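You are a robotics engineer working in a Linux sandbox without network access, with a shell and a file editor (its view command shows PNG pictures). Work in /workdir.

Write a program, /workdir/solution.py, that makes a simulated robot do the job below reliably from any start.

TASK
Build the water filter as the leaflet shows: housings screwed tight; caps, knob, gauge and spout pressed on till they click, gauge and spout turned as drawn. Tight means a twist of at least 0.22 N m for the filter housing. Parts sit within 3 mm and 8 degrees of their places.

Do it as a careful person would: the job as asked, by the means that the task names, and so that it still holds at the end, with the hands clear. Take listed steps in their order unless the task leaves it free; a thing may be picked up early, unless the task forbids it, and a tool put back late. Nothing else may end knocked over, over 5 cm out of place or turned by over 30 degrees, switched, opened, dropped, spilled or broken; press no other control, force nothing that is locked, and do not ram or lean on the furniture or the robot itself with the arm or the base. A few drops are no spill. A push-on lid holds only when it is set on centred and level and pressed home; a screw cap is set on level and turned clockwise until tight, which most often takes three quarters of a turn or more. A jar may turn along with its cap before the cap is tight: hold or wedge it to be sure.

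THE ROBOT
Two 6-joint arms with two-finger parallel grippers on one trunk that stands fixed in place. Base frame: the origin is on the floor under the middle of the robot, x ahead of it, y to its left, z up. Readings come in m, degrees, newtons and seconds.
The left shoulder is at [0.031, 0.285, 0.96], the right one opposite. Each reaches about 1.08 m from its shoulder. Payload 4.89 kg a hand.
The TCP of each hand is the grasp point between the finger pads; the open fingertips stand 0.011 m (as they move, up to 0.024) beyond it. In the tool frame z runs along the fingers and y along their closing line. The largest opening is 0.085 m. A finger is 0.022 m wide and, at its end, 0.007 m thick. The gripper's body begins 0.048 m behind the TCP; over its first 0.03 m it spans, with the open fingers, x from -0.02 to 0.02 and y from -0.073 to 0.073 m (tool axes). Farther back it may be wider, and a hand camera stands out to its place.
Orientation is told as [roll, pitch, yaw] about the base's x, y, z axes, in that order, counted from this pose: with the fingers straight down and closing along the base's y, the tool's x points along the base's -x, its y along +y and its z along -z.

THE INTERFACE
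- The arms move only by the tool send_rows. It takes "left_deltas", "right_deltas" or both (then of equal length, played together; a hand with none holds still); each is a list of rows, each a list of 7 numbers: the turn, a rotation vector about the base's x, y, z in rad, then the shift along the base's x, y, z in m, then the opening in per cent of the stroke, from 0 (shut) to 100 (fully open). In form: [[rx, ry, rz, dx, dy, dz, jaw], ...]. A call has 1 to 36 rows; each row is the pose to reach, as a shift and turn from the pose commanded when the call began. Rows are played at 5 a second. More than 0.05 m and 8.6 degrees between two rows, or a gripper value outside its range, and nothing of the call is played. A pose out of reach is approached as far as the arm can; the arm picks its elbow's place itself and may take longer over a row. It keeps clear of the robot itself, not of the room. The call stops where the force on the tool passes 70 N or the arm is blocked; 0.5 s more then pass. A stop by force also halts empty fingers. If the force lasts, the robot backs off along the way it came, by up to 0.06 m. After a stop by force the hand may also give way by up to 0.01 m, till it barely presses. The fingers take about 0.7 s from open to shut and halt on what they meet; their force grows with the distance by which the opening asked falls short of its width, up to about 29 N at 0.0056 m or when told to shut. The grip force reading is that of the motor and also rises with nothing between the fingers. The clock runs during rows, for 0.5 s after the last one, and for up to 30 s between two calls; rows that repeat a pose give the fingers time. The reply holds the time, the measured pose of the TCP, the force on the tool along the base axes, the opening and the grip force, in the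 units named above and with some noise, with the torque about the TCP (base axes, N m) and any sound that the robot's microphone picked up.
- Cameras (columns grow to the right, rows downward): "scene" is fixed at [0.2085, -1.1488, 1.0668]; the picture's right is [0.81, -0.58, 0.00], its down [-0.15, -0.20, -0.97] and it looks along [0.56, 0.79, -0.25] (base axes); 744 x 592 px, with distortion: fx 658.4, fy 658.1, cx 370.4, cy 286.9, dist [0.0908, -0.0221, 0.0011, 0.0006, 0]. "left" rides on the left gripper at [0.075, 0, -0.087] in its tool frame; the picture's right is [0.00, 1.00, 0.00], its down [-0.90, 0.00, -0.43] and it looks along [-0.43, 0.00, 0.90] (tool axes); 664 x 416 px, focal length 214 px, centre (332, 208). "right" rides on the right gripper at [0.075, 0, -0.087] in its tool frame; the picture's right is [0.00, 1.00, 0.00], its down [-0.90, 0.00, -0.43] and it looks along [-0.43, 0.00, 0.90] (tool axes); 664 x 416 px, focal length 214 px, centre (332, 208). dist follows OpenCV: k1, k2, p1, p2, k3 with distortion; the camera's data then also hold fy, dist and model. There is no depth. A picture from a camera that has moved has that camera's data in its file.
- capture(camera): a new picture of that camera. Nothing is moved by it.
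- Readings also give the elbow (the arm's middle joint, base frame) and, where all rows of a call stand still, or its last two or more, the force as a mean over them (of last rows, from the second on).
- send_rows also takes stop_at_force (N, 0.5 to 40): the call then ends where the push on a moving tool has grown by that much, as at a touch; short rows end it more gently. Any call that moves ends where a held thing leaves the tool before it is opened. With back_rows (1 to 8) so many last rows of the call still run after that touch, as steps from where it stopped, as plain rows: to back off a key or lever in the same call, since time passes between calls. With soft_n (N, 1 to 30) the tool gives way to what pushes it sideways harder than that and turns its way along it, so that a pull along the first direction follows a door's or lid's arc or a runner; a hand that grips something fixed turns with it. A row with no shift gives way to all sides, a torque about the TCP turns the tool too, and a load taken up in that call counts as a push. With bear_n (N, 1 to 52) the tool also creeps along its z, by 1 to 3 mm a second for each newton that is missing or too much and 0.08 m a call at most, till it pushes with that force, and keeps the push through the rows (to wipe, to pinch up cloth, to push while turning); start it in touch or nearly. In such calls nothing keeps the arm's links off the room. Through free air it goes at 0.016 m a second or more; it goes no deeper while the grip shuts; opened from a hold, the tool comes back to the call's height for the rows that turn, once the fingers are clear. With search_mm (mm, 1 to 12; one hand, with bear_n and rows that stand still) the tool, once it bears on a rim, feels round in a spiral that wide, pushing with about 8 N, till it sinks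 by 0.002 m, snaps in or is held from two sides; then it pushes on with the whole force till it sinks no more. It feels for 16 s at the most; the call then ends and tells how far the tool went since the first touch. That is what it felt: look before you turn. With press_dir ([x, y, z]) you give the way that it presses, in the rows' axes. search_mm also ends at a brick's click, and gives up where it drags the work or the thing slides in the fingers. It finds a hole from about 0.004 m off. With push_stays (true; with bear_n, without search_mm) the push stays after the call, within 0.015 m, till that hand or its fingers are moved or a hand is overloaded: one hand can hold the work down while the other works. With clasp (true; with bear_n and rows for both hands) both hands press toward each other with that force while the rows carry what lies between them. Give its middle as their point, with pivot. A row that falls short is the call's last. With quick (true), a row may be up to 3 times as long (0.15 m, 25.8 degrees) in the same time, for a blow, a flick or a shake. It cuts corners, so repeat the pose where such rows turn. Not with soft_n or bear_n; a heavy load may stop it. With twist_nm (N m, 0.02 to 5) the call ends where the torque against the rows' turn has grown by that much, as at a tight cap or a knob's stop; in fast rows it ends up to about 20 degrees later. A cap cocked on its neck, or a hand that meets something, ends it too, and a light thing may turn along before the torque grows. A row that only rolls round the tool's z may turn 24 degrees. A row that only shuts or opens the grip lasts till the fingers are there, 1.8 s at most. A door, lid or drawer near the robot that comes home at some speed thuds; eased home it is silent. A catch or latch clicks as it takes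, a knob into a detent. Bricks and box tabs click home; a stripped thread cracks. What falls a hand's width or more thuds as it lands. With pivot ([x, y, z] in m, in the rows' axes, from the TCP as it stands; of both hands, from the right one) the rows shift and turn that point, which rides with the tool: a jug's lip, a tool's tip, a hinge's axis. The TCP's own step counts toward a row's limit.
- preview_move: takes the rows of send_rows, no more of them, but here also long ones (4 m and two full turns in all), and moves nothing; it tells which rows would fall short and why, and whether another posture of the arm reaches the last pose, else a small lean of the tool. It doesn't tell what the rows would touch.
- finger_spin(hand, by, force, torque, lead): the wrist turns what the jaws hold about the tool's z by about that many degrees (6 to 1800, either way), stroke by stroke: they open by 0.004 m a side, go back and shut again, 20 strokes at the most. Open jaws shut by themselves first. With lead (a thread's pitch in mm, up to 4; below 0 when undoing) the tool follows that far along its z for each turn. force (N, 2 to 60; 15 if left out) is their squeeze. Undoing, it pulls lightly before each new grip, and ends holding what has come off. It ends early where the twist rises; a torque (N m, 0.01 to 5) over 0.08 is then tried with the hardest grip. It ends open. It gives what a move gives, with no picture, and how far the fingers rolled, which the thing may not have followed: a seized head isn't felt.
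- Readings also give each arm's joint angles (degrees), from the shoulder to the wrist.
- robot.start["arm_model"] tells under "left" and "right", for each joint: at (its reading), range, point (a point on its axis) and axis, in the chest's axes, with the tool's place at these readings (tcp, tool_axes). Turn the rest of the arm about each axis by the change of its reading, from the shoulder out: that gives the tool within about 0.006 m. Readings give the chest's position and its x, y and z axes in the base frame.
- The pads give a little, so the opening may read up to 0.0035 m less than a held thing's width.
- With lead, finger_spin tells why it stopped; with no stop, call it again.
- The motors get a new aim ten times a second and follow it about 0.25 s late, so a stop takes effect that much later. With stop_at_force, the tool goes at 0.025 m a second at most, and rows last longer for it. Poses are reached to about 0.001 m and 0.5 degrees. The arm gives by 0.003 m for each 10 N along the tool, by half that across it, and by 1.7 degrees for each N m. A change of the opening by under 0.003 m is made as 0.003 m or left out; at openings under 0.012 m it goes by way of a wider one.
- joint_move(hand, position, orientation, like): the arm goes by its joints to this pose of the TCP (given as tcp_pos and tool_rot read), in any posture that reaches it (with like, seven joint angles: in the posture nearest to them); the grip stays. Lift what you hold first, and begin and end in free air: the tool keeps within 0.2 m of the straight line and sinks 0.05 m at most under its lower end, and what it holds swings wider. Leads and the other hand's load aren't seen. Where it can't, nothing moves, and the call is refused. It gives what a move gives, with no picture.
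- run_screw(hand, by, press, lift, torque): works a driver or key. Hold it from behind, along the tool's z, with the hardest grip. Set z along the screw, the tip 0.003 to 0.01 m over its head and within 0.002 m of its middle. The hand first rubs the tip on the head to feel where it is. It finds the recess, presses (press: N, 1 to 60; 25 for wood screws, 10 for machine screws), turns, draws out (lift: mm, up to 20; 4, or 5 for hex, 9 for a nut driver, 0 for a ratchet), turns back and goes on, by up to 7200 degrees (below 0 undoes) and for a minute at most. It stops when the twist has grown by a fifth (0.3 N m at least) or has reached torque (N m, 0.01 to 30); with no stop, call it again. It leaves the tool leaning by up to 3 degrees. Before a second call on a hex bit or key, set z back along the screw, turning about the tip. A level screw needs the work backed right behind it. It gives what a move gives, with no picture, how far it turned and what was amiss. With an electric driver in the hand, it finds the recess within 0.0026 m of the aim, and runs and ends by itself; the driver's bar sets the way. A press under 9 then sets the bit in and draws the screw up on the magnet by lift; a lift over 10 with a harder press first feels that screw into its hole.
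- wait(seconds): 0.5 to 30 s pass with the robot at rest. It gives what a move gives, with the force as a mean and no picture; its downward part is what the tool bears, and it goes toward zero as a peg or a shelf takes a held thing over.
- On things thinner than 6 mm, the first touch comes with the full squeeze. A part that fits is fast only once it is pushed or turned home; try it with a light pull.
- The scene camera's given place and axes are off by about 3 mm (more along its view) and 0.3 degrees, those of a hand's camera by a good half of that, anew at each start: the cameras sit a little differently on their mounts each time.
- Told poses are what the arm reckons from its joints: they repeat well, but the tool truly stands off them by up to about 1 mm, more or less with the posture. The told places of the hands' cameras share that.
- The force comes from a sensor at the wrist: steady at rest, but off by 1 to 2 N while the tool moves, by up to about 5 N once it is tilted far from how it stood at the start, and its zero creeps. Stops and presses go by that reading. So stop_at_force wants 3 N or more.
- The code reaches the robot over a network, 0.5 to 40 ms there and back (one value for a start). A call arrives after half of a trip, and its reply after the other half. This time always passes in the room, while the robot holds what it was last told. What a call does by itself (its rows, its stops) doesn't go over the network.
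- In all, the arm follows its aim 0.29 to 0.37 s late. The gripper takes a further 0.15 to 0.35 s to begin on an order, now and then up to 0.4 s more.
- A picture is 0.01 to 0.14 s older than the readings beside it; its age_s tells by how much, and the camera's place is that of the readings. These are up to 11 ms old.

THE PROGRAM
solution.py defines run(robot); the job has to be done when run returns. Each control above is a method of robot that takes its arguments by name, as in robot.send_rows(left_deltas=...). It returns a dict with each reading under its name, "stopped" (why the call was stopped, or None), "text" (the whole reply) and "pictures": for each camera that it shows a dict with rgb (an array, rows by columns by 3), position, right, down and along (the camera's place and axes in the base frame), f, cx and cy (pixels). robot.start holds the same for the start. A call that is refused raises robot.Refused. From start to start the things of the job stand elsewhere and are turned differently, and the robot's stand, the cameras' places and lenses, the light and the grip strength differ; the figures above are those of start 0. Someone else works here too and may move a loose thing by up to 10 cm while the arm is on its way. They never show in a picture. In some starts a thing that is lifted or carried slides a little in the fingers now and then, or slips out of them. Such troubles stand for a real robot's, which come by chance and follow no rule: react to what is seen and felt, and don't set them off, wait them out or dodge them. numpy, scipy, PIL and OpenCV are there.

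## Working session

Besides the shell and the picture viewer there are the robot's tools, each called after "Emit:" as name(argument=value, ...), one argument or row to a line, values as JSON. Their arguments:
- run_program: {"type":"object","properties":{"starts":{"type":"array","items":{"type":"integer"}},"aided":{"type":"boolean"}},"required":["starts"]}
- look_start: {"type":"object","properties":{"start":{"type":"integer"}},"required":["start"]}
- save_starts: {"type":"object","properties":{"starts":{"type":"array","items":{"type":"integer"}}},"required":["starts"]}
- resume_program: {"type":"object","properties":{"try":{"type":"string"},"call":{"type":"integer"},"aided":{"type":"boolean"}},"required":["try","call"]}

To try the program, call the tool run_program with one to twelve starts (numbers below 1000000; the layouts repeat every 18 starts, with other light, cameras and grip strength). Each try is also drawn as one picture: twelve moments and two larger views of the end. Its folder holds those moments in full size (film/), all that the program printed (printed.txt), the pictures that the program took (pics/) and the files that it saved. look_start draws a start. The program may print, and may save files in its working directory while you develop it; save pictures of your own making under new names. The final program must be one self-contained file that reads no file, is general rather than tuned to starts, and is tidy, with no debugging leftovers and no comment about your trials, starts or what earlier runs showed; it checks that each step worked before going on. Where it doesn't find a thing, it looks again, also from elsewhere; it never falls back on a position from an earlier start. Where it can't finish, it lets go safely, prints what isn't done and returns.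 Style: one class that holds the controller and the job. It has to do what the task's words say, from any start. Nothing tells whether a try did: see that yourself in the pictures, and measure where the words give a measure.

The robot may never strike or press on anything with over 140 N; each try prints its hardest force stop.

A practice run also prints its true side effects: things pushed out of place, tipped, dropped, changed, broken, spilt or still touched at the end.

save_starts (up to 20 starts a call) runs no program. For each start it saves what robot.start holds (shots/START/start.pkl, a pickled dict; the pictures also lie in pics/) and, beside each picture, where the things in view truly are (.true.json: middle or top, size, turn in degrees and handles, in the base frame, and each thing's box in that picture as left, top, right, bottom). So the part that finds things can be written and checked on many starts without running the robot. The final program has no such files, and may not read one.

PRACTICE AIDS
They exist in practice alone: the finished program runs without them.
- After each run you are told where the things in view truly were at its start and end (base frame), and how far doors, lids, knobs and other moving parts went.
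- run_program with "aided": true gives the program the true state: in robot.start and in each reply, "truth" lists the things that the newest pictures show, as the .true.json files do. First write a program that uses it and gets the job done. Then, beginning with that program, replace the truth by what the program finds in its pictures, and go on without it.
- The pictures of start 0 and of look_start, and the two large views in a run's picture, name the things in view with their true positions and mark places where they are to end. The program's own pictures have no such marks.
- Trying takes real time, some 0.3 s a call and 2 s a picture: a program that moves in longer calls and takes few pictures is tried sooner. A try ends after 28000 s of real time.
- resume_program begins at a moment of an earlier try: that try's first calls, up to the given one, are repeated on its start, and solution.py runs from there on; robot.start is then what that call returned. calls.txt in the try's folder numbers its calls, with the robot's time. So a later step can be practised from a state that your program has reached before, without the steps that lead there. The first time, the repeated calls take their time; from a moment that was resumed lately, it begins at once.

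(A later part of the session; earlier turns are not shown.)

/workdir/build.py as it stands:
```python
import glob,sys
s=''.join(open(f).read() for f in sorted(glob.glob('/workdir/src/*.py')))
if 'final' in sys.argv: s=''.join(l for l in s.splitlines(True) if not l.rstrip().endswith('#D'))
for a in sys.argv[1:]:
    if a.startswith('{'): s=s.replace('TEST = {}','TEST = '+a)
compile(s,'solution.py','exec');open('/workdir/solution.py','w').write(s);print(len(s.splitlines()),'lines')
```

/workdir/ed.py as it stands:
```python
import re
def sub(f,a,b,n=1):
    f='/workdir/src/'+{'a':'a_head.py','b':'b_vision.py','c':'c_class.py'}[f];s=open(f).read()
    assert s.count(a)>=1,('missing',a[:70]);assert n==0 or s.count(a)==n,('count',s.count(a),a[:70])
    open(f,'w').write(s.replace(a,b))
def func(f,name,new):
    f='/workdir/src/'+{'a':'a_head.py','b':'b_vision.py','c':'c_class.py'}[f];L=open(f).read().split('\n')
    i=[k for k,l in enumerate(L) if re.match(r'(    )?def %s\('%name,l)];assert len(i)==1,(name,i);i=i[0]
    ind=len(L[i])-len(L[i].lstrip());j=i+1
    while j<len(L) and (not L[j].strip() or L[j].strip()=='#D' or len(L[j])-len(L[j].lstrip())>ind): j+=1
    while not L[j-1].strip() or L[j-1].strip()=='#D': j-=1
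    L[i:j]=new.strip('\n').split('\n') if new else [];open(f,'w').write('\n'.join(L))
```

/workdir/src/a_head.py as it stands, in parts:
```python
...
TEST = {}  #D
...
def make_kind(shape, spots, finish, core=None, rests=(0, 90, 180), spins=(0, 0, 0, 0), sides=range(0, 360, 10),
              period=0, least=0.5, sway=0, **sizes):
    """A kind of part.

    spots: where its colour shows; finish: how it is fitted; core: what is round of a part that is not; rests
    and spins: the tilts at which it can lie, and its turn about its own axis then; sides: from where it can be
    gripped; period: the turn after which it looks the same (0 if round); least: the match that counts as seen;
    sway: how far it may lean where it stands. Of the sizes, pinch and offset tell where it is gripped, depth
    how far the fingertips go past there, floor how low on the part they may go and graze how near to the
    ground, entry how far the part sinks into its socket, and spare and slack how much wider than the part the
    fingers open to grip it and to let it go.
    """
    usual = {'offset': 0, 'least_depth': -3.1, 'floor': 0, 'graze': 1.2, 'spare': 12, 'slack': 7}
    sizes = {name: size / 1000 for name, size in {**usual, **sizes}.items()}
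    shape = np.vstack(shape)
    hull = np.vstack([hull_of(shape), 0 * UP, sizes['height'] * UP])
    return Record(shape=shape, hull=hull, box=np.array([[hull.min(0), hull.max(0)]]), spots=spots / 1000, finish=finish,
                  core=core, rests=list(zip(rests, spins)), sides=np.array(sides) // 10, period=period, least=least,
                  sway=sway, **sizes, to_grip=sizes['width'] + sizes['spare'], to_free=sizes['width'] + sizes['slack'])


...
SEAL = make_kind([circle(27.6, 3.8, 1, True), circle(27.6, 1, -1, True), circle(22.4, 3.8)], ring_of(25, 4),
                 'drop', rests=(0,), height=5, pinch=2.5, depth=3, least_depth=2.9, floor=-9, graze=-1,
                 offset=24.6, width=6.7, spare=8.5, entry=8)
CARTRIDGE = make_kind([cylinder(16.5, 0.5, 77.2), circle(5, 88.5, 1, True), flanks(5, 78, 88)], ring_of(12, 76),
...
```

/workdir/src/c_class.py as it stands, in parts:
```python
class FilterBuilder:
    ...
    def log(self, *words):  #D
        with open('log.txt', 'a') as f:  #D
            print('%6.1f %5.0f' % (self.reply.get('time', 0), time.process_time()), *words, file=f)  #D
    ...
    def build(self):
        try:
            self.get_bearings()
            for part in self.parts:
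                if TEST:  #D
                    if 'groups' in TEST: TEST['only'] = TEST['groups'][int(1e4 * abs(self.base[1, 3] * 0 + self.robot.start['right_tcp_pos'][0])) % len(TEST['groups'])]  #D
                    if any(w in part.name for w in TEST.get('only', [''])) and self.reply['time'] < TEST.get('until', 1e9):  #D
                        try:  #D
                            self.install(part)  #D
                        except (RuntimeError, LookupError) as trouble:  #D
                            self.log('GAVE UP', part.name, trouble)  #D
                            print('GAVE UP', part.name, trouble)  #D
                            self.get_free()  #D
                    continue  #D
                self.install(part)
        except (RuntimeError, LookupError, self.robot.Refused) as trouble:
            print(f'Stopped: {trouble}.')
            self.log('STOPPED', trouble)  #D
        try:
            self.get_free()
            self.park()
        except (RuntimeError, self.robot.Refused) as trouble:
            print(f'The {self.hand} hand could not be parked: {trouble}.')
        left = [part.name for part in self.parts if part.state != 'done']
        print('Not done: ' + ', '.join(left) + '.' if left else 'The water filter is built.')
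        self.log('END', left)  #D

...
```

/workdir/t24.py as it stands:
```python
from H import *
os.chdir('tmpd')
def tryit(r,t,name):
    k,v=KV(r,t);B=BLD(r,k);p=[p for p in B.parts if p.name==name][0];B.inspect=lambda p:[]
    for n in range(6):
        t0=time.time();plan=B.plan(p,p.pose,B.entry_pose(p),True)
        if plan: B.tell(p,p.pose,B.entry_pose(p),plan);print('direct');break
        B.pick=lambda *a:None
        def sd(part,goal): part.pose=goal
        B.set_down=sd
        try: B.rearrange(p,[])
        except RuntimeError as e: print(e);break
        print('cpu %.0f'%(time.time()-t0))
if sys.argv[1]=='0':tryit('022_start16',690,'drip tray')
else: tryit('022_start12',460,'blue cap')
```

```bash
cd /workdir && cat > e10.py <<'EOF'
from ed import *
sub('a', "'floor': 0, 'graze'", "'floor': -np.inf, 'graze'")
sub('a', "least_depth=2.9, floor=-9, graze=-1,\n                 offset=24.6, width", "least_depth=2.9, graze=-1, offset=24.6,\n                 width")
EOF
python3 e10.py && python3 build.py && (timeout 550 python3 dry.py 1 2 > o1.txt 2>&1 & timeout 550 python3 t24.py 1 > o2.txt 2>&1; wait); cat o1.txt o2.txt | cut -c1-230; python3 - <<'EOF'
import pickle,glob
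for f in sorted(glob.glob('/workdir/shots/*/start.pkl'),key=lambda f:int(f.split('/')[-2])):
    s=pickle.load(open(f,'rb'));print(f.split('/')[-2],int(1e4*abs(s['right_tcp_pos'][0]))%3,end=' | ')
EOF
```

```text
1710 lines
_start2 902s 407 calls cpu 18: R10!7.4(3,2) R0!5.3(4,5) R0!5.0(4,5) L10 L15 L25 L10 L15!4.1(33,7) R5 L10/9 L20/9 L30/8!3.6(1000,13) R5 R5 R5 R15!4.5(16,4) R5 R20!6.0(9,4) R0 R0
_start4 856s 384 calls cpu 17: R0!5.3(3,5) R0!5.3(3,5) R0!5.3(3,5) L0 L0 L0 L0 L0 L0 L0/7 L0/7 L5/7 R5 R5 R5 R15!4.5(14,4) R5 R20!6.0(9,4) R0 R0
_start6 877s 389 calls cpu 16: R0!5.4(4,5) R0!5.0(4,5) R0!5.0(4,5) L0 L0 L5 L0 L0 R0 L0/7 L5/7 L10/8 R5 R5 R5 R15!4.5(16,4) R5 R20!5.9(10,4) R0 R0
_start8 853s 379 calls cpu 17: R0!5.1(4,5) R0!5.1(4,5) R0!5.1(4,5) L0 L0 L0 L0 L0 L0 L0/7 L0/7 L0/7 R5 R5 R5 R15!4.5(16,4) R5 R20!6.2(9,4) R0 R0
start16 901s 402 calls cpu 18: R0!5.1(4,5) R0!5.0(4,5) R0!5.0(4,5) L0 L5 L15 L0 L5 R0 L0/7 L10/8 L20/8 R5 R5 R5 R15!4.5(16,4) R5 R20!5.9(10,4) R0 R0
start18 875s 391 calls cpu 17: R0!5.4(2,5) R0!5.4(2,5) R0!5.4(2,5) L0 L0 L5 L0 L0 R0 L0/7 L0/7 L10/8 R5 R5 R5 R15!4.5(13,4) R5 R20!5.7(10,4) R0 R0
   rearrange 90 [ 0.69 -0.42  0.73] -60 9
   plan right cost 2.6 lean 90 yaw 86 -> -60 [-19.4   0.    3.5] gaps 13 30
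cpu 11
   rearrange 0 [ 0.7  -0.43  0.72] -94 1
   plan right cost 8.5 lean 35 yaw -60 -> -4 [-13.4   0.   27.7] gaps 19 30
cpu 2
   plan right cost 0.9 lean 0 yaw -4 -> -4 [ 0.   0.  27.9] gaps 29 9
direct
0 1 | 1 2 | 2 0 | 3 2 | 4 1 | 5 0 | 6 0 | 7 0 | 8 1 | 9 2 | 10 0 | 11 2 | 12 1 | 13 2 | 14 2 | 15 1 | 16 0 | 17 1 | 18 0 | 36 2 | 54 2 | 
```

```bash
cd /workdir && python3 - <<'EOF'
from ed import *
sub('c', "TEST['only'] = TEST['groups'][int(1e4 * abs(self.base[1, 3] * 0 + self.robot.start['right_tcp_pos'][0]))", "TEST['only'], TEST['which'] = TEST['groups'][int(1e4 * abs(self.robot.start['right_tcp_pos'][0]))")
EOF
cp -r src src_023; python3 build.py "{'drop':0.85,'until':900,'seed':3,'groups':[(['seal','cartridge'],['seal','cartridge']),(['cartridge','ring'],['cartridge','ring']),(['cartridge','ring','housing'],['housing'])]}"
```

```text
1710 lines
```

Emit:
run_program(
  starts=[2,5,6,10,0,4,8,12,1,3,9,14],
  aided=true,
)

```text
start 2: the program ran to its end; ended at 1208 s after 529 calls; force stops 0; side effects: none; picture: runs/023_start2/film.png
truly, at the start (base frame, m): water filter base middle [0.864, -0.106, 0.736], turned -92.0 degrees; seal ring middle [0.758, -0.526, 0.728], turned 0.0 degrees; sediment cartridge middle [0.815, 0.257, 0.764], turned 179.0 degrees; centring ring middle [0.748, 0.344, 0.724], turned 179.0 degrees; seal ring middle [0.758, -0.44, 0.728], turned 0.0 degrees; carbon cartridge middle [0.814, 0.171, 0.764], turned 179.0 degrees; centring ring middle [0.747, 0.258, 0.724], turned 179.0 degrees; seal ring middle [0.758, -0.354, 0.728], turned 0.0 degrees; mineral cartridge middle [0.816, 0.343, 0.764], turned 179.0 degrees; centring ring middle [0.746, 0.172, 0.724], turned 179.0 degrees; drip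 tray middle [0.902, -0.45, 0.73], turned 0.0 degrees; drip grid middle [0.847, -0.564, 0.736], turned -94.0 degrees; filter housing middle [0.896, 0.342, 0.771], turned 179.0 degrees; drain cap middle [0.83, -0.445, 0.727], turned 0.0 degrees; filter housing middle [0.895, 0.256, 0.771], turned 179.0 degrees; drain cap middle [0.791, -0.628, 0.719], turned 172.0 degrees
truly, at the end (base frame, m): water filter base middle [0.864, -0.106, 0.736], turned -92.0 degrees; seal ring middle [0.768, -0.501, 0.725], turned -3.0 degrees; sediment cartridge middle [0.898, 0.033, 0.783], turned -39.0 degrees; centring ring middle [0.748, 0.344, 0.724], turned 179.0 degrees; seal ring middle [0.823, -0.254, 0.747], turned -25.0 degrees; carbon cartridge middle [0.824, 0.091, 0.748], turned -170.0 degrees; centring ring middle [0.747, 0.258, 0.724], turned 179.0 degrees; seal ring middle [0.898, 0.033, 0.749], turned -53.0 degrees; mineral cartridge middle [0.816, 0.343, 0.764], turned 179.0 degrees; centring ring middle [0.746, 0.172, 0.724], turned 179.0 degrees; drip tray middle [0.902, -0.45, 0.73], turned 0.0 degrees; drip grid middle [0.847, -0.564, 0.736], turned -94.0 degrees; filter housing middle [0.896, 0.342, 0.771], turned 179.0 degrees; drain cap middle [0.83, -0.445, 0.727], turned 0.0 degrees; filter housing middle [0.895, 0.256, 0.771], turned 179.0 degrees; drain cap middle [0.791, -0.628, 0.719], turned 172.0 degrees
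seal 2: it slipped out of the fingers.
seal 2: there is no way to grip it.
seal 2: there is no way to grip it.
seal 2: there is no way to grip it.
seal 2: there is no way to grip it.
GAVE UP seal 2 the seal 2 could not be fitted
seal 3: it slipped out of the fingers.
GAVE UP seal 3 the seal 3 could not be fitted
sediment cartridge: it slipped out of the fingers.
carbon cartridge: it slipped out of the fingers.
GAVE UP carbon cartridge the carbon cartridge was not found
Not done: seal 2, seal 3, carbon cartridge, mineral cartridge, centring ring 1, centring ring 2, centring ring 3, housing 1, housing 2, housing 3, white cap, black cap, blue cap, gauge, knob, drip tray, drip grid, spout.

start 5: the program ran to its end; ended at 973 s after 422 calls; force stops 0; side effects: none; picture: runs/023_start5/film.png
truly, at the start (base frame, m): water filter base middle [0.706, -0.098, 0.736], turned -86.0 degrees; seal ring middle [0.608, -0.526, 0.728], turned 0.0 degrees; sediment cartridge middle [0.668, 0.24, 0.764], turned 180.0 degrees; centring ring middle [0.6, 0.326, 0.724], turned 180.0 degrees; seal ring middle [0.608, -0.44, 0.728], turned 0.0 degrees; carbon cartridge middle [0.668, 0.154, 0.764], turned 180.0 degrees; centring ring middle [0.6, 0.24, 0.724], turned 180.0 degrees; seal ring middle [0.608, -0.354, 0.728], turned 0.0 degrees; mineral cartridge middle [0.668, 0.326, 0.764], turned 180.0 degrees; centring ring middle [0.6, 0.154, 0.724], turned 180.0 degrees; drip tray middle [0.752, -0.45, 0.73], turned 0.0 degrees; drip grid middle [0.665, -0.594, 0.727], turned 92.0 degrees; filter housing middle [0.748, 0.326, 0.771], turned 180.0 degrees; drain cap middle [0.68, -0.445, 0.727], turned 0.0 degrees; filter housing middle [0.748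, 0.24, 0.771], turned 180.0 degrees; drain cap middle [0.696, -0.507, 0.727], turned 71.0 degrees
truly, at the end (base frame, m): water filter base middle [0.706, -0.098, 0.736], turned -86.0 degrees; seal ring middle [0.736, -0.12, 0.74], turned 9.0 degrees; sediment cartridge middle [0.725, 0.044, 0.783], turned 154.0 degrees; centring ring middle [0.6, 0.326, 0.724], turned 180.0 degrees; seal ring middle [0.643, -0.333, 0.73], turned -24.0 degrees; carbon cartridge middle [0.668, 0.154, 0.764], turned 180.0 degrees; centring ring middle [0.6, 0.24, 0.724], turned 180.0 degrees; seal ring middle [0.615, -0.322, 0.725], turned -8.0 degrees; mineral cartridge middle [0.668, 0.326, 0.764], turned 180.0 degrees; centring ring middle [0.6, 0.154, 0.724], turned 180.0 degrees; drip tray middle [0.727, -0.435, 0.73], turned -8.0 degrees; drip grid middle [0.665, -0.594, 0.727], turned 92.0 degrees; filter housing middle [0.748, 0.326, 0.771], turned 180.0 degrees; drain cap middle [0.68, -0.445, 0.727], turned 0.0 degrees; filter housing middle [0.748, 0.24, 0.771], turned 180.0 degrees; drain cap middle [0.696, -0.507, 0.727], turned 71.0 degrees
seal 1: it slipped out of the fingers.
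seal 1: the fingers met something on the way down.
GAVE UP seal 1 the seal 1 could not be fitted
seal 2: it slipped out of the fingers.
seal 2: the fingers met something on the way down.
seal 2: the fingers met something on the way down.
seal 2: the fingers met something on the way down.
seal 2: the fingers met something on the way down.
GAVE UP seal 2 the seal 2 could not be fitted
seal 3: it slipped out of the fingers.
sediment cartridge: it slipped out of the fingers.
Not done: seal 1, seal 2, carbon cartridge, mineral cartridge, centring ring 1, centring ring 2, centring ring 3, housing 1, housing 2, housing 3, white cap, black cap, blue cap, gauge, knob, drip tray, drip grid, spout.

start 6: the program ran to its end; ended at 1011 s after 434 calls; force stops 0; side effects: none; picture: runs/023_start6/film.png
truly, at the start (base frame, m): water filter base middle [0.798, -0.061, 0.736], turned -93.0 degrees; seal ring middle [0.708, -0.476, 0.728], turned 0.0 degrees; sediment cartridge middle [0.763, 0.289, 0.764], turned -176.0 degrees; centring ring middle [0.689, 0.37, 0.724], turned -176.0 degrees; seal ring middle [0.708, -0.39, 0.728], turned 0.0 degrees; carbon cartridge middle [0.769, 0.203, 0.764], turned -176.0 degrees; centring ring middle [0.695, 0.284, 0.724], turned -176.0 degrees; seal ring middle [0.708, -0.304, 0.728], turned 0.0 degrees; mineral cartridge middle [0.757, 0.375, 0.764], turned -176.0 degrees; centring ring middle [0.701, 0.199, 0.724], turned -176.0 degrees; drip tray middle [0.852, -0.4, 0.73], turned 0.0 degrees; drip grid middle [0.812, -0.604, 0.727], turned -154.0 degrees; filter housing middle [0.837, 0.38, 0.771], turned -176.0 degrees; drain cap middle [0.78, -0.395, 0.727], turned 0.0 degrees; filter housing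 middle [0.843, 0.294, 0.771], turned -176.0 degrees; drain cap middle [0.875, -0.574, 0.719], turned -84.0 degrees
truly, at the end (base frame, m): water filter base middle [0.798, -0.061, 0.736], turned -93.0 degrees; seal ring middle [0.721, -0.513, 0.724], turned -34.0 degrees; sediment cartridge middle [0.763, 0.289, 0.764], turned -176.0 degrees; centring ring middle [0.689, 0.37, 0.724], turned -176.0 degrees; seal ring middle [0.745, -0.572, 0.712], turned -180.0 degrees; carbon cartridge middle [0.769, 0.203, 0.764], turned -176.0 degrees; centring ring middle [0.695, 0.284, 0.724], turned -176.0 degrees; seal ring middle [0.706, -0.299, 0.728], turned 1.0 degrees; mineral cartridge middle [0.757, 0.375, 0.764], turned -176.0 degrees; centring ring middle [0.701, 0.199, 0.724], turned -176.0 degrees; drip tray middle [0.852, -0.4, 0.73], turned 0.0 degrees; drip grid middle [0.816, -0.596, 0.727], turned -92.0 degrees; filter housing middle [0.837, 0.38, 0.771], turned -176.0 degrees; drain cap middle [0.78, -0.395, 0.727], turned 0.0 degrees; filter housing middle [0.843, 0.294, 0.771], turned -176.0 degrees; drain cap middle [0.875, -0.574, 0.719], turned -84.0 degrees
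seal 1: it slipped out of the fingers.
seal 1: it slipped out of the fingers.
seal 1: the fingers met something on the way down.
GAVE UP seal 1 the seal 1 could not be fitted
seal 2: it slipped out of the fingers.
GAVE UP seal 2 the seal 2 could not be fitted
Not done: seal 1, seal 2, seal 3, sediment cartridge, carbon cartridge, mineral cartridge, centring ring 1, centring ring 2, centring ring 3, housing 1, housing 2, housing 3, white cap, black cap, blue cap, gauge, knob, drip tray, drip grid, spout.

start 10: the program ran to its end; ended at 946 s after 390 calls; force stops 0; side effects: none; picture: runs/023_start10/film.png
truly, at the start (base frame, m): water filter base middle [0.696, 0.0, 0.736], turned -84.0 degrees; seal ring middle [0.621, -0.422, 0.728], turned -1.0 degrees; sediment cartridge middle [0.653, 0.355, 0.764], turned 177.0 degrees; centring ring middle [0.59, 0.445, 0.724], turned 177.0 degrees; seal ring middle [0.623, -0.336, 0.728], turned -1.0 degrees; carbon cartridge middle [0.648, 0.269, 0.764], turned 177.0 degrees; centring ring middle [0.585, 0.359, 0.724], turned 177.0 degrees; seal ring middle [0.625, -0.25, 0.728], turned -1.0 degrees; mineral cartridge middle [0.658, 0.441, 0.764], turned 177.0 degrees; centring ring middle [0.58, 0.273, 0.724], turned 177.0 degrees; drip tray middle [0.767, -0.349, 0.73], turned -1.0 degrees; drip grid middle [0.73, -0.427, 0.736], turned -171.0 degrees; filter housing middle [0.738, 0.436, 0.771], turned 177.0 degrees; drain cap middle [0.695, -0.343, 0.727], turned -1.0 degrees; filter housing middle [0.733, 0.35, 0.771], turned 177.0 degrees; drain cap middle [0.68, -0.542, 0.719], turned -155.0 degrees
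truly, at the end (base frame, m): water filter base middle [0.695, 0.0, 0.736], turned -84.0 degrees; seal ring middle [0.726, -0.021, 0.74], turned 96.0 degrees; sediment cartridge middle [0.708, 0.142, 0.783], turned 137.0 degrees; centring ring middle [0.59, 0.445, 0.724], turned 177.0 degrees; seal ring middle [0.717, 0.06, 0.74], turned 86.0 degrees; carbon cartridge middle [0.716, 0.061, 0.783], turned -78.0 degrees; centring ring middle [0.585, 0.359, 0.724], turned 177.0 degrees; seal ring middle [0.638, -0.193, 0.732], turned 12.0 degrees; mineral cartridge middle [0.726, -0.02, 0.783], turned 137.0 degrees; centring ring middle [0.58, 0.273, 0.724], turned 177.0 degrees; drip tray middle [0.767, -0.349, 0.73], turned -1.0 degrees; drip grid middle [0.73, -0.427, 0.736], turned -171.0 degrees; filter housing middle [0.738, 0.436, 0.771], turned 177.0 degrees; drain cap middle [0.695, -0.343, 0.727], turned -1.0 degrees; filter housing middle [0.733, 0.35, 0.771], turned 177.0 degrees; drain cap middle [0.68, -0.542, 0.719], turned -155.0 degrees
seal 1: it slipped out of the fingers.
seal 1: there is no way to grip it.
seal 1: there is no way to grip it.
seal 1: there is no way to grip it.
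seal 1: there is no way to grip it.
GAVE UP seal 1 the seal 1 could not be fitted
seal 3: it slipped out of the fingers.
sediment cartridge: it slipped out of the fingers.
carbon cartridge: it slipped out of the fingers.
carbon cartridge: it is not seen in its place.
carbon cartridge: there is no way to grip it.
mineral cartridge: it slipped out of the fingers.
Not done: seal 1, centring ring 1, centring ring 2, centring ring 3, housing 1, housing 2, housing 3, white cap, black cap, blue cap, gauge, knob, drip tray, drip grid, spout.

start 0: the program ran to its end; ended at 580 s after 285 calls; force stops 0; side effects: none; picture: runs/023_start0/film.png
truly, at the start (base frame, m): water filter base middle [0.767, -0.091, 0.736], turned -93.0 degrees; seal ring middle [0.681, -0.522, 0.728], turned 5.0 degrees; sediment cartridge middle [0.695, 0.246, 0.764], turned -179.0 degrees; centring ring middle [0.626, 0.331, 0.724], turned -179.0 degrees; seal ring middle [0.674, -0.436, 0.728], turned 5.0 degrees; carbon cartridge middle [0.697, 0.16, 0.764], turned -179.0 degrees; centring ring middle [0.627, 0.245, 0.724], turned -179.0 degrees; seal ring middle [0.667, -0.35, 0.728], turned 5.0 degrees; mineral cartridge middle [0.694, 0.332, 0.764], turned -179.0 degrees; centring ring middle [0.629, 0.159, 0.724], turned -179.0 degrees; drip tray middle [0.818, -0.434, 0.73], turned 5.0 degrees; drip grid middle [0.732, -0.636, 0.727], turned -147.0 degrees; filter housing middle [0.774, 0.333, 0.771], turned -179.0 degrees; drain cap middle [0.746, -0.435, 0.727], turned 5.0 degrees; filter housing middle [0.775, 0.247, 0.771], turned -179.0 degrees; drain cap middle [0.647, -0.594, 0.719], turned -175.0 degrees
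truly, at the end (base frame, m): water filter base middle [0.767, -0.091, 0.736], turned -93.0 degrees; seal ring middle [0.681, -0.522, 0.728], turned 5.0 degrees; sediment cartridge middle [0.802, 0.047, 0.783], turned 128.0 degrees; centring ring middle [0.802, 0.047, 0.821], turned 148.0 degrees; seal ring middle [0.674, -0.436, 0.728], turned 5.0 degrees; carbon cartridge middle [0.798, -0.034, 0.783], turned 176.0 degrees; centring ring middle [0.798, -0.035, 0.821], turned 178.0 degrees; seal ring middle [0.667, -0.35, 0.728], turned 5.0 degrees; mineral cartridge middle [0.794, -0.117, 0.783], turned 178.0 degrees; centring ring middle [0.795, -0.117, 0.821], turned 179.0 degrees; drip tray middle [0.818, -0.434, 0.73], turned 5.0 degrees; drip grid middle [0.732, -0.636, 0.727], turned -147.0 degrees; filter housing middle [0.774, 0.333, 0.771], turned -179.0 degrees; drain cap middle [0.746, -0.435, 0.727], turned 5.0 degrees; filter housing middle [0.775, 0.247, 0.771], turned -179.0 degrees; drain cap middle [0.647, -0.594, 0.719], turned -175.0 degrees
sediment cartridge: it slipped out of the fingers.
carbon cartridge: it slipped out of the fingers.
carbon cartridge: it is not seen in its place.
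mineral cartridge: it slipped out of the fingers.
centring ring 1: it slipped out of the fingers.
centring ring 3: it slipped out of the fingers.
Not done: seal 1, seal 2, seal 3, housing 1, housing 2, housing 3, white cap, black cap, blue cap, gauge, knob, drip tray, drip grid, spout.

start 4: the program ran to its end; ended at 946 s after 376 calls; force stops 0; side effects: none; picture: runs/023_start4/film.png
truly, at the start (base frame, m): water filter base middle [0.73, -0.102, 0.736], turned -90.0 degrees; seal ring middle [0.621, -0.519, 0.728], turned -3.0 degrees; sediment cartridge middle [0.668, 0.24, 0.764], turned -180.0 degrees; centring ring middle [0.6, 0.326, 0.724], turned 180.0 degrees; seal ring middle [0.625, -0.433, 0.728], turned -3.0 degrees; carbon cartridge middle [0.668, 0.154, 0.764], turned -180.0 degrees; centring ring middle [0.6, 0.24, 0.724], turned 180.0 degrees; seal ring middle [0.629, -0.347, 0.728], turned -3.0 degrees; mineral cartridge middle [0.668, 0.326, 0.764], turned 180.0 degrees; centring ring middle [0.6, 0.154, 0.724], turned 180.0 degrees; drip tray middle [0.768, -0.45, 0.73], turned -3.0 degrees; drip grid middle [0.697, -0.564, 0.736], turned 78.0 degrees; filter housing middle [0.748, 0.326, 0.771], turned 180.0 degrees; drain cap middle [0.697, -0.442, 0.727], turned -3.0 degrees; filter housing middle [0.748, 0.24, 0.771], turned 180.0 degrees; drain cap middle [0.709, -0.668, 0.719], turned 40.0 degrees
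truly, at the end (base frame, m): water filter base middle [0.73, -0.102, 0.736], turned -90.0 degrees; seal ring middle [0.621, -0.519, 0.728], turned -3.0 degrees; sediment cartridge middle [0.755, 0.081, 0.757], turned 139.0 degrees; centring ring middle [0.6, 0.326, 0.724], turned -180.0 degrees; seal ring middle [0.625, -0.433, 0.728], turned -3.0 degrees; carbon cartridge middle [0.759, -0.044, 0.783], turned 34.0 degrees; centring ring middle [0.6, 0.24, 0.724], turned -180.0 degrees; seal ring middle [0.629, -0.347, 0.728], turned -3.0 degrees; mineral cartridge middle [0.759, -0.126, 0.783], turned -180.0 degrees; centring ring middle [0.6, 0.154, 0.724], turned -180.0 degrees; drip tray middle [0.768, -0.45, 0.73], turned -3.0 degrees; drip grid middle [0.697, -0.564, 0.736], turned 78.0 degrees; filter housing middle [0.748, 0.326, 0.771], turned -180.0 degrees; drain cap middle [0.697, -0.442, 0.727], turned -3.0 degrees; filter housing middle [0.748, 0.24, 0.771], turned -180.0 degrees; drain cap middle [0.709, -0.668, 0.719], turned 40.0 degrees
sediment cartridge: it slipped out of the fingers.
sediment cartridge: it is not seen in its place.
GAVE UP sediment cartridge the sediment cartridge was not found
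carbon cartridge: it slipped out of the fingers.
mineral cartridge: it slipped out of the fingers.
Not done: seal 1, seal 2, seal 3, sediment cartridge, centring ring 1, centring ring 2, centring ring 3, housing 1, housing 2, housing 3, white cap, black cap, blue cap, gauge, knob, drip tray, drip grid, spout.

start 8: the program ran to its end; ended at 1039 s after 426 calls; force stops 0; side effects: none; picture: runs/023_start8/film.png
truly, at the start (base frame, m): water filter base middle [0.682, -0.106, 0.736], turned -95.0 degrees; seal ring middle [0.601, -0.525, 0.728], turned 1.0 degrees; sediment cartridge middle [0.662, 0.263, 0.764], turned -174.0 degrees; centring ring middle [0.585, 0.341, 0.724], turned -174.0 degrees; seal ring middle [0.6, -0.44, 0.728], turned 1.0 degrees; carbon cartridge middle [0.671, 0.177, 0.764], turned -174.0 degrees; centring ring middle [0.594, 0.255, 0.724], turned -174.0 degrees; seal ring middle [0.599, -0.354, 0.728], turned 1.0 degrees; mineral cartridge middle [0.652, 0.348, 0.764], turned -174.0 degrees; centring ring middle [0.603, 0.17, 0.724], turned -174.0 degrees; drip tray middle [0.744, -0.448, 0.73], turned 1.0 degrees; drip grid middle [0.736, -0.62, 0.727], turned 116.0 degrees; filter housing middle [0.732, 0.357, 0.771], turned -174.0 degrees; drain cap middle [0.672, -0.444, 0.727], turned 1.0 degrees; filter housing middle [0.741, 0.271, 0.771], turned -174.0 degrees; drain cap middle [0.616, -0.603, 0.719], turned -108.0 degrees
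truly, at the end (base frame, m): water filter base middle [0.682, -0.106, 0.736], turned -95.0 degrees; seal ring middle [0.601, -0.525, 0.728], turned 1.0 degrees; sediment cartridge middle [0.747, 0.102, 0.727], turned -86.0 degrees; centring ring middle [0.722, 0.032, 0.743], turned -158.0 degrees; seal ring middle [0.6, -0.44, 0.728], turned 1.0 degrees; carbon cartridge middle [0.715, -0.05, 0.783], turned 139.0 degrees; centring ring middle [0.594, 0.255, 0.724], turned -174.0 degrees; seal ring middle [0.599, -0.354, 0.728], turned 1.0 degrees; mineral cartridge middle [0.708, -0.132, 0.783], turned -162.0 degrees; centring ring middle [0.603, 0.17, 0.724], turned -174.0 degrees; drip tray middle [0.744, -0.448, 0.73], turned 1.0 degrees; drip grid middle [0.736, -0.62, 0.727], turned 116.0 degrees; filter housing middle [0.732, 0.357, 0.771], turned -174.0 degrees; drain cap middle [0.672, -0.444, 0.727], turned 1.0 degrees; filter housing middle [0.741, 0.271, 0.771], turned -174.0 degrees; drain cap middle [0.616, -0.603, 0.719], turned -108.0 degrees
sediment cartridge: it slipped out of the fingers.
GAVE UP sediment cartridge the sediment cartridge could not be fitted
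carbon cartridge: it slipped out of the fingers.
carbon cartridge: it is not seen in its place.
mineral cartridge: it slipped out of the fingers.
centring ring 1: it slipped out of the fingers.
centring ring 1: it is not seen in its place.
centring ring 1: there is no way to grip it.
centring ring 1: there is no way to grip it.
centring ring 1: there is no way to grip it.
centring ring 1: there is no way to grip it.
GAVE UP centring ring 1 the centring ring 1 could not be fitted
Not done: seal 1, seal 2, seal 3, sediment cartridge, centring ring 1, centring ring 2, centring ring 3, housing 1, housing 2, housing 3, white cap, black cap, blue cap, gauge, knob, drip tray, drip grid, spout.

start 12: the program ran to its end; ended at 637 s after 307 calls; force stops 0; side effects: none; picture: runs/023_start12/film.png
truly, at the start (base frame, m): water filter base middle [0.69, -0.001, 0.736], turned -94.0 degrees; seal ring middle [0.608, -0.426, 0.728], turned 0.0 degrees; sediment cartridge middle [0.669, 0.332, 0.764], turned 179.0 degrees; centring ring middle [0.603, 0.419, 0.724], turned 179.0 degrees; seal ring middle [0.608, -0.34, 0.728], turned 0.0 degrees; carbon cartridge middle [0.668, 0.246, 0.764], turned 179.0 degrees; centring ring middle [0.601, 0.333, 0.724], turned 179.0 degrees; seal ring middle [0.608, -0.254, 0.728], turned 0.0 degrees; mineral cartridge middle [0.671, 0.418, 0.764], turned 179.0 degrees; centring ring middle [0.6, 0.248, 0.724], turned 179.0 degrees; drip tray middle [0.752, -0.35, 0.73], turned 0.0 degrees; drip grid middle [0.713, -0.571, 0.727], turned -123.0 degrees; filter housing middle [0.751, 0.416, 0.771], turned 179.0 degrees; drain cap middle [0.68, -0.345, 0.727], turned 0.0 degrees; filter housing middle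 [0.749, 0.33, 0.771], turned 179.0 degrees; drain cap middle [0.68, -0.507, 0.719], turned 44.0 degrees
truly, at the end (base frame, m): water filter base middle [0.69, -0.001, 0.736], turned -94.0 degrees; seal ring middle [0.608, -0.426, 0.728], turned 0.0 degrees; sediment cartridge middle [0.729, 0.137, 0.783], turned 174.0 degrees; centring ring middle [0.729, 0.137, 0.821], turned 166.0 degrees; seal ring middle [0.608, -0.34, 0.728], turned 0.0 degrees; carbon cartridge middle [0.723, 0.055, 0.783], turned -55.0 degrees; centring ring middle [0.723, 0.056, 0.821], turned 143.0 degrees; seal ring middle [0.608, -0.254, 0.728], turned 0.0 degrees; mineral cartridge middle [0.717, -0.027, 0.783], turned 171.0 degrees; centring ring middle [0.716, -0.027, 0.821], turned -161.0 degrees; drip tray middle [0.752, -0.35, 0.73], turned 0.0 degrees; drip grid middle [0.713, -0.571, 0.727], turned -123.0 degrees; filter housing middle [0.751, 0.416, 0.771], turned 179.0 degrees; drain cap middle [0.68, -0.345, 0.727], turned 0.0 degrees; filter housing middle [0.749, 0.33, 0.771], turned 179.0 degrees; drain cap middle [0.68, -0.507, 0.719], turned 44.0 degrees
carbon cartridge: it slipped out of the fingers.
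carbon cartridge: it is not seen in its place.
mineral cartridge: it slipped out of the fingers.
centring ring 1: it slipped out of the fingers.
centring ring 2: it slipped out of the fingers.
centring ring 3: it slipped out of the fingers.
Not done: seal 1, seal 2, seal 3, housing 1, housing 2, housing 3, white cap, black cap, blue cap, gauge, knob, drip tray, drip grid, spout.

start 1: the program ran to its end; ended at 1199 s after 502 calls; force stops 0; side effects: none; picture: runs/023_start1/film.png
truly, at the start (base frame, m): water filter base middle [0.689, -0.156, 0.736], turned -92.0 degrees; seal ring middle [0.608, -0.576, 0.728], turned 0.0 degrees; sediment cartridge middle [0.653, 0.18, 0.764], turned -177.0 degrees; centring ring middle [0.58, 0.262, 0.724], turned -177.0 degrees; seal ring middle [0.608, -0.49, 0.728], turned 0.0 degrees; carbon cartridge middle [0.657, 0.094, 0.764], turned -177.0 degrees; centring ring middle [0.585, 0.177, 0.724], turned -177.0 degrees; seal ring middle [0.608, -0.404, 0.728], turned 0.0 degrees; mineral cartridge middle [0.648, 0.266, 0.764], turned -177.0 degrees; centring ring middle [0.589, 0.091, 0.724], turned -177.0 degrees; drip tray middle [0.752, -0.5, 0.73], turned 0.0 degrees; drip grid middle [0.77, -0.663, 0.727], turned -108.0 degrees; filter housing middle [0.728, 0.27, 0.771], turned -177.0 degrees; drain cap middle [0.68, -0.495, 0.727], turned 0.0 degrees; filter housing middle [0.732, 0.184, 0.771], turned -177.0 degrees; drain cap middle [0.688, -0.656, 0.719], turned 21.0 degrees
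truly, at the end (base frame, m): water filter base middle [0.689, -0.156, 0.736], turned -93.0 degrees; seal ring middle [0.608, -0.576, 0.728], turned 0.0 degrees; sediment cartridge middle [0.724, -0.018, 0.783], turned -180.0 degrees; centring ring middle [0.724, -0.018, 0.821], turned 180.0 degrees; seal ring middle [0.608, -0.49, 0.728], turned 0.0 degrees; carbon cartridge middle [0.72, -0.099, 0.783], turned -180.0 degrees; centring ring middle [0.721, -0.099, 0.821], turned -179.0 degrees; seal ring middle [0.608, -0.404, 0.728], turned 0.0 degrees; mineral cartridge middle [0.716, -0.181, 0.783], turned 179.0 degrees; centring ring middle [0.716, -0.181, 0.821], turned 168.0 degrees; drip tray middle [0.752, -0.5, 0.73], turned 0.0 degrees; drip grid middle [0.77, -0.663, 0.727], turned -108.0 degrees; filter housing middle [0.724, -0.017, 0.795], turned -180.0 degrees; drain cap middle [0.68, -0.495, 0.727], turned 0.0 degrees; filter housing middle [0.72, -0.099, 0.795], turned -70.0 degrees; drain cap middle [0.688, -0.656, 0.719], turned 21.0 degrees
housing 2: it slipped out of the fingers.
housing 3: it slipped out of the fingers.
GAVE UP housing 3 the housing 3 was not found
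Not done: seal 1, seal 2, seal 3, housing 3, white cap, black cap, blue cap, gauge, knob, drip tray, drip grid, spout.

start 3: the program ran to its end; ended at 972 s after 402 calls; force stops 0; side effects: none; picture: runs/023_start3/film.png
truly, at the start (base frame, m): water filter base middle [0.76, -0.05, 0.736], turned -90.0 degrees; seal ring middle [0.659, -0.47, 0.728], turned -2.0 degrees; sediment cartridge middle [0.697, 0.319, 0.764], turned 179.0 degrees; centring ring middle [0.63, 0.406, 0.724], turned 179.0 degrees; seal ring middle [0.663, -0.384, 0.728], turned -2.0 degrees; carbon cartridge middle [0.695, 0.233, 0.764], turned 179.0 degrees; centring ring middle [0.629, 0.32, 0.724], turned 179.0 degrees; seal ring middle [0.667, -0.298, 0.728], turned -2.0 degrees; mineral cartridge middle [0.698, 0.405, 0.764], turned 179.0 degrees; centring ring middle [0.627, 0.234, 0.724], turned 179.0 degrees; drip tray middle [0.806, -0.4, 0.73], turned -2.0 degrees; drip grid middle [0.822, -0.508, 0.737], turned 26.0 degrees; filter housing middle [0.778, 0.403, 0.771], turned 179.0 degrees; drain cap middle [0.735, -0.392, 0.727], turned -2.0 degrees; filter housing middle [0.777, 0.317, 0.771], turned 179.0 degrees; drain cap middle [0.778, -0.615, 0.719], turned 73.0 degrees
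truly, at the end (base frame, m): water filter base middle [0.76, -0.05, 0.736], turned -90.0 degrees; seal ring middle [0.659, -0.47, 0.728], turned -2.0 degrees; sediment cartridge middle [0.788, 0.089, 0.783], turned 179.0 degrees; centring ring middle [0.788, 0.089, 0.821], turned 167.0 degrees; seal ring middle [0.663, -0.384, 0.728], turned -2.0 degrees; carbon cartridge middle [0.788, 0.007, 0.783], turned 178.0 degrees; centring ring middle [0.788, 0.008, 0.821], turned 179.0 degrees; seal ring middle [0.667, -0.298, 0.728], turned -2.0 degrees; mineral cartridge middle [0.788, -0.075, 0.783], turned 179.0 degrees; centring ring middle [0.789, -0.075, 0.821], turned 179.0 degrees; drip tray middle [0.806, -0.4, 0.73], turned -2.0 degrees; drip grid middle [0.822, -0.508, 0.737], turned 26.0 degrees; filter housing middle [0.853, 0.151, 0.737], turned 10.0 degrees; drain cap middle [0.735, -0.392, 0.727], turned -2.0 degrees; filter housing middle [0.788, 0.008, 0.795], turned 179.0 degrees; drain cap middle [0.778, -0.615, 0.719], turned 73.0 degrees
housing 1: it slipped out of the fingers.
GAVE UP housing 1 the housing 1 was not found
Not done: seal 1, seal 2, seal 3, housing 1, housing 3, white cap, black cap, blue cap, gauge, knob, drip tray, drip grid, spout.

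start 9: the program ran to its end; ended at 1043 s after 431 calls; force stops 0; side effects: wf housing0 on the floor; picture: runs/023_start9/film.png
truly, at the start (base frame, m): water filter base middle [0.697, 0.004, 0.736], turned -88.0 degrees; seal ring middle [0.619, -0.413, 0.728], turned -1.0 degrees; sediment cartridge middle [0.659, 0.367, 0.764], turned -175.0 degrees; centring ring middle [0.583, 0.446, 0.724], turned -175.0 degrees; seal ring middle [0.621, -0.327, 0.728], turned -1.0 degrees; carbon cartridge middle [0.668, 0.282, 0.764], turned -175.0 degrees; centring ring middle [0.592, 0.361, 0.724], turned -175.0 degrees; seal ring middle [0.622, -0.241, 0.728], turned -1.0 degrees; mineral cartridge middle [0.651, 0.453, 0.764], turned -175.0 degrees; centring ring middle [0.6, 0.275, 0.724], turned -175.0 degrees; drip tray middle [0.764, -0.34, 0.73], turned -1.0 degrees; drip grid middle [0.656, -0.52, 0.727], turned 105.0 degrees; filter housing middle [0.731, 0.46, 0.771], turned -175.0 degrees; drain cap middle [0.693, -0.334, 0.727], turned -1.0 degrees; filter housing middle [0.739, 0.375, 0.771], turned -175.0 degrees; drain cap middle [0.548, -0.463, 0.719], turned 1.0 degrees
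truly, at the end (base frame, m): water filter base middle [0.697, 0.004, 0.736], turned -88.0 degrees; seal ring middle [0.619, -0.413, 0.728], turned -1.0 degrees; sediment cartridge middle [0.72, 0.145, 0.783], turned -173.0 degrees; centring ring middle [0.72, 0.145, 0.821], turned -172.0 degrees; seal ring middle [0.621, -0.327, 0.728], turned -1.0 degrees; carbon cartridge middle [0.723, 0.063, 0.783], turned -173.0 degrees; centring ring middle [0.722, 0.064, 0.821], turned -172.0 degrees; seal ring middle [0.622, -0.241, 0.728], turned -1.0 degrees; mineral cartridge middle [0.726, -0.018, 0.783], turned -172.0 degrees; centring ring middle [0.726, -0.019, 0.821], turned -172.0 degrees; drip tray middle [0.764, -0.34, 0.73], turned -1.0 degrees; drip grid middle [0.656, -0.52, 0.727], turned 105.0 degrees; filter housing middle [0.71, 0.065, 0.027], turned -83.0 degrees; drain cap middle [0.693, -0.334, 0.727], turned -1.0 degrees; filter housing middle [0.723, 0.063, 0.795], turned -31.0 degrees; drain cap middle [0.548, -0.463, 0.719], turned 1.0 degrees
housing 1: it slipped out of the fingers.
GAVE UP housing 1 the housing 1 was not found
housing 2: it slipped out of the fingers.
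Not done: seal 1, seal 2, seal 3, housing 1, housing 3, white cap, black cap, blue cap, gauge, knob, drip tray, drip grid, spout.

start 14: the program ran to its end; ended at 948 s after 402 calls; force stops 0; side effects: none; picture: runs/023_start14/film.png
truly, at the start (base frame, m): water filter base middle [0.755, -0.086, 0.736], turned -90.0 degrees; seal ring middle [0.636, -0.503, 0.728], turned -3.0 degrees; sediment cartridge middle [0.707, 0.254, 0.764], turned 174.0 degrees; centring ring middle [0.648, 0.347, 0.724], turned 174.0 degrees; seal ring middle [0.641, -0.417, 0.728], turned -3.0 degrees; carbon cartridge middle [0.698, 0.169, 0.764], turned 174.0 degrees; centring ring middle [0.639, 0.261, 0.724], turned 174.0 degrees; seal ring middle [0.645, -0.331, 0.728], turned -3.0 degrees; mineral cartridge middle [0.715, 0.34, 0.764], turned 174.0 degrees; centring ring middle [0.631, 0.176, 0.724], turned 174.0 degrees; drip tray middle [0.784, -0.434, 0.73], turned -3.0 degrees; drip grid middle [0.726, -0.623, 0.727], turned -2.0 degrees; filter housing middle [0.795, 0.332, 0.771], turned 174.0 degrees; drain cap middle [0.712, -0.426, 0.727], turned -3.0 degrees; filter housing middle [0.786, 0.247, 0.771], turned 174.0 degrees; drain cap middle [0.652, -0.595, 0.719], turned 100.0 degrees
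truly, at the end (base frame, m): water filter base middle [0.755, -0.086, 0.736], turned -90.0 degrees; seal ring middle [0.636, -0.503, 0.728], turned -3.0 degrees; sediment cartridge middle [0.783, 0.053, 0.783], turned 179.0 degrees; centring ring middle [0.783, 0.053, 0.821], turned 173.0 degrees; seal ring middle [0.641, -0.417, 0.728], turned -3.0 degrees; carbon cartridge middle [0.784, -0.028, 0.783], turned 173.0 degrees; centring ring middle [0.784, -0.029, 0.821], turned 173.0 degrees; seal ring middle [0.645, -0.331, 0.728], turned -3.0 degrees; mineral cartridge middle [0.784, -0.111, 0.783], turned 174.0 degrees; centring ring middle [0.783, -0.111, 0.821], turned 174.0 degrees; drip tray middle [0.784, -0.434, 0.73], turned -3.0 degrees; drip grid middle [0.726, -0.623, 0.727], turned -2.0 degrees; filter housing middle [0.936, 0.096, 0.737], turned -70.0 degrees; drain cap middle [0.712, -0.426, 0.727], turned -3.0 degrees; filter housing middle [0.863, 0.043, 0.763], turned -62.0 degrees; drain cap middle [0.652, -0.595, 0.719], turned 100.0 degrees
housing 1: it slipped out of the fingers.
GAVE UP housing 1 the housing 1 was not found
housing 2: it slipped out of the fingers.
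housing 2: there is no way to grip it.
housing 2: there is no way to grip it.
housing 2: there is no way to grip it.
housing 2: there is no way to grip it.
housing 2: there is no way to grip it.
GAVE UP housing 2 the housing 2 could not be fitted
Not done: seal 1, seal 2, seal 3, housing 1, housing 2, housing 3, white cap, black cap, blue cap, gauge, knob, drip tray, drip grid, spout.
```

```bash
cd /workdir; cat > sh2.sh <<'EOF'
#!/bin/bash
# sh2.sh run t0 t1 [width]
awk -v a=$2 -v b=$3 '$1+0>=a && $1+0<=b && $1 ~ /\./' /workdir/runs/$1/log.txt | grep -v "in hand\|ways\|base edges\|  other \|stopped in row\|seat off\| base \[\|stroke\|tighten\| width \|identified\|== " | awk '{$2="";print}' | sed 's/  */ /g; s/np.float64//g; s/\.0,/,/g; s/\.0\]/]/g' | cut -c1-${4:-125}
EOF
chmod +x sh2.sh; ./sh2.sh 023_start5 55 420 | head -48
```

```text
72.7 sight1 0.77 [ 608. -354.1 728.5] tilt 0.0 yaw -0.0 err [-0. -0.1 0.5] yaw 0 tilt 0
72.7 plan right cost 5.1 lean 0 yaw 90 -> -6 [-24.6 0. 24.1] gaps 4 5
77.7 sight2 0.83 [ 607.6 -354.1 728.5] tilt 0.0 yaw -0.0 err [-0.4 -0.1 0.5] yaw 0 tilt 0
86.9 INJECTED DROP seal 1 [ 0.611 -0.27 0.79 ] None
86.9 SETBACK it slipped out of the fingers
113.1 search seal 1 [(0.77, 0, [615, -321, 728])]
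131.1 sight3 0.83 [ 615.1 -322.3 724.7] tilt 164.1 yaw -97.7 err [ 0.1 -0.3 -0.3] yaw -9 tilt 17
131.1 make room: gauge
140.1 sight1 0.66 [ 680. -334.9 731. ] tilt 0.0 yaw -3.0
140.1 rearrange 0 [ 0.744 -0.538 0.719] 3 4
140.1 plan right cost 0.7 lean 0 yaw 33 -> 33 [ 0. 0. 37.5] gaps 11 17
147.6 sight2 0.76 [ 679.9 -334.9 731. ] tilt 0.0 yaw 12.0
160.4 held 0.44 [ 743.5 -538.2 747.9] tilt 0.5 yaw 2.4
183.6 sight3 0.83 [ 615.2 -322.4 724.8] tilt 163.8 yaw -99.5 err [ 0.2 -0.4 -0.2] yaw -9 tilt 17
183.6 make room: knob
191.9 sight1 0.64 [ 679.3 -391.6 732. ] tilt 0.0 yaw -0.0
191.9 rearrange 0 [ 0.696 -0.382 0.719] -87 1
191.9 plan right cost 2.1 lean 15 yaw -0 -> 43 [-4.1 0. 32.4] gaps 13 11
196.1 sight2 0.72 [ 679.3 -391.6 732. ] tilt 0.0 yaw -0.0
205.8 held 0.43 [ 695.7 -382. 749.6] tilt 1.0 yaw 43.0
232.9 sight3 0.83 [ 615.4 -322.3 724.9] tilt 163.7 yaw -57.3 err [ 0.4 -0.3 -0.1] yaw -9 tilt 17
232.9 make room: knob
257.1 sight3 0.81 [ 696.3 -380.1 732. ] tilt 0.0 yaw -0.0
257.1 rearrange 0 [ 0.696 -0.382 0.719] -87 1
257.1 plan right cost 2.2 lean 20 yaw 40 -> 43 [-4.2 -3.5 31.9] gaps 16 15
266.7 sight4 0.81 [ 696.2 -380.2 732. ] tilt 0.0 yaw -0.0
274.7 held 0.40 [ 696.1 -382.2 749.1] tilt 0.4 yaw 3.2
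301.9 sight3 0.83 [ 615.1 -322.2 725.1] tilt 163.2 yaw -99.3 err [ 0.1 -0.2 0.1] yaw -9 tilt 17
301.9 make room: knob
326.4 sight3 0.81 [ 695.8 -381.4 732. ] tilt 0.0 yaw -0.0
326.4 rearrange 0 [ 0.696 -0.382 0.719] -87 1
326.4 plan right cost 2.3 lean 20 yaw -40 -> -37 [-4.2 3.5 31.9] gaps 13 17
339.2 sight4 0.82 [ 695.9 -381.3 732. ] tilt 0.0 yaw -0.0
347.3 held 0.36 [ 696.4 -381.9 748.6] tilt 0.3 yaw 3.2
372.6 sight3 0.84 [ 615.3 -322.2 724.9] tilt 164.0 yaw -53.0 err [ 0.3 -0.2 -0.1] yaw -9 tilt 17
372.6 make room: knob
396.6 sight3 0.80 [ 695.8 -382.6 732. ] tilt 0.0 yaw -0.0
396.6 rearrange 0 [ 0.696 -0.382 0.719] -87 1
396.6 plan right cost 2.8 lean 20 yaw 40 -> 43 [-4.2 -3.5 31.9] gaps 17 15
406.8 sight4 0.79 [ 695.6 -382.6 732. ] tilt 0.0 yaw -0.0
410.0 SETBACK the fingers met something on the way down
410.0 GAVE UP seal 1 the seal 1 could not be fitted
415.2 sight1 0.78 [ 608.1 -439.9 728.5] tilt 0.0 yaw -0.0 err [0.1 0.1 0.5] yaw 0 tilt 0
415.2 plan right cost 5.1 lean 0 yaw 90 -> -7 [-24.6 0. 24.1] gaps 4 5
```

```bash
cd /workdir && f(){ ./sh2.sh $1 $2 $3 | grep -v "rearrange\|sight[12]\|held\|lowered\|confirm1\|SETBACK it slipped" | head -$4; echo; }; f 023_start5 425 640 12; f 023_start2 100 480 9;  f 023_start6 55 330 12; f 023_start6 480 700 4; f 023_start10 55 200 4
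```

```text
429.1 INJECTED DROP seal 2 [ 0.643 -0.272 0.786] None
454.8 search seal 2 [(0.71, 0, [645, -331, 728])]
472.9 sight3 0.76 [ 645.2 -332.1 729.5] tilt 162.8 yaw -155.6 err [ 0.2 -0.1 -0.5] yaw -25 tilt 19
472.9 make room: knob
498.2 sight3 0.81 [ 695.8 -382.6 732. ] tilt 0.0 yaw -0.0
498.2 plan right cost 2.1 lean 20 yaw -0 -> 3 [-5.4 0. 31.9] gaps 19 19
509.3 sight4 0.80 [ 695.5 -382.8 732. ] tilt 0.0 yaw -0.0
512.7 SETBACK the fingers met something on the way down
539.4 sight3 0.77 [ 645.5 -332.2 729.5] tilt 162.5 yaw -157.0 err [ 0.5 -0.2 -0.5] yaw -25 tilt 19
539.4 make room: knob
564.8 sight3 0.81 [ 695.6 -382.6 732. ] tilt 0.0 yaw -0.0
564.8 plan right cost 2.1 lean 20 yaw -0 -> 3 [-5.4 0. 31.9] gaps 19 19

104.2 plan right cost 5.3 lean 0 yaw 90 -> 48 [-24.6 0. 24.1] gaps 4 5
119.3 INJECTED DROP seal 2 [ 0.84 -0.137 0.799] None
145.0 search seal 2 [(0.76, 0, [824, -254, 740])]
163.0 sight3 0.82 [ 823.3 -253.4 747.1] tilt 165.8 yaw -101.5 err [0.3 0.6 0.1] yaw -25 tilt 15
163.0 make room: gauge
174.0 plan right cost 0.6 lean 0 yaw 33 -> 28 [ 0. 0. 37.5] gaps 11 30
216.7 sight3 0.84 [ 823.5 -253.4 746.6] tilt 166.1 yaw 1.5 err [ 0.5 0.6 -0.4] yaw -25 tilt 15
216.7 SETBACK there is no way to grip it
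248.4 sight3 0.84 [ 823.5 -253.3 747. ] tilt 165.7 yaw -147.8 err [0.5 0.7 0. ] yaw -25 tilt 15

73.1 plan right cost 5.5 lean 0 yaw 90 -> 67 [-24.6 0. 24.1] gaps 4 5
86.8 INJECTED DROP seal 1 [ 0.708 -0.227 0.79 ] None
113.5 search seal 1 [(0.85, 0, [705, -301, 728])]
131.5 sight3 0.82 [ 704.6 -300.3 728.5] tilt 180.0 yaw 0.0 err [-0.4 -1.3 0.5] yaw 1 tilt 0
131.5 make room: gauge
144.3 plan right cost 0.6 lean 0 yaw 33 -> 27 [ 0. 0. 37.5] gaps 11 35
187.1 sight3 0.81 [ 704.6 -300.4 728.5] tilt 180.0 yaw -0.0 err [-0.4 -1.4 0.5] yaw 1 tilt 0
187.1 make room: seal 2
198.7 plan right cost 3.5 lean 0 yaw 90 -> -53 [-24.6 0. 24.1] gaps 3 18
217.9 INJECTED DROP seal 2 [ 0.731 -0.473 0.788] None
245.0 sight3 0.81 [ 704.7 -300.4 728.5] tilt 180.0 yaw -0.1 err [-0.3 -1.4 0.5] yaw 1 tilt 0
245.0 make room: knob

494.2 search seal 2 [(0.34, 45, [734, -468, 740])]
494.2 found seal 2 0.00 [ 734.2 -467.6 739.6] tilt 45.0 yaw 32.1 err [1.2 0.4 9.6] yaw -63 tilt 19
517.2 sight3 0.79 [ 732. -469.8 730.2] tilt 162.5 yaw -153.9 err [-1. -1.8 0.2] yaw -63 tilt 19
517.2 make room: seal 3

56.7 calibrate [ 1.6 -0.3 0. 0. 0. 0.4 -0. 0.8 5. -0.1 0.1 0. ] 0.59 [695.7 0. 736. ] tilt 0.0 yaw -83.9 err [-0.3 0. 0. ] ya
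56.7 search seal 1 [(0.82, 0, [621, -421, 728]), (0.82, 0, [623, -335, 728]), (0.78, 0, [626, -249, 728])]
56.7 found seal 1 0.00 [ 625.6 -248.7 728.5] tilt 0.0 yaw -0.0 err [0.6 1.3 0.5] yaw -1 tilt 0
56.7 found seal 2 0.00 [ 622.8 -334.7 728.5] tilt 0.0 yaw -0.0 err [-0.2 1.3 0.5] yaw -1 tilt 0
```

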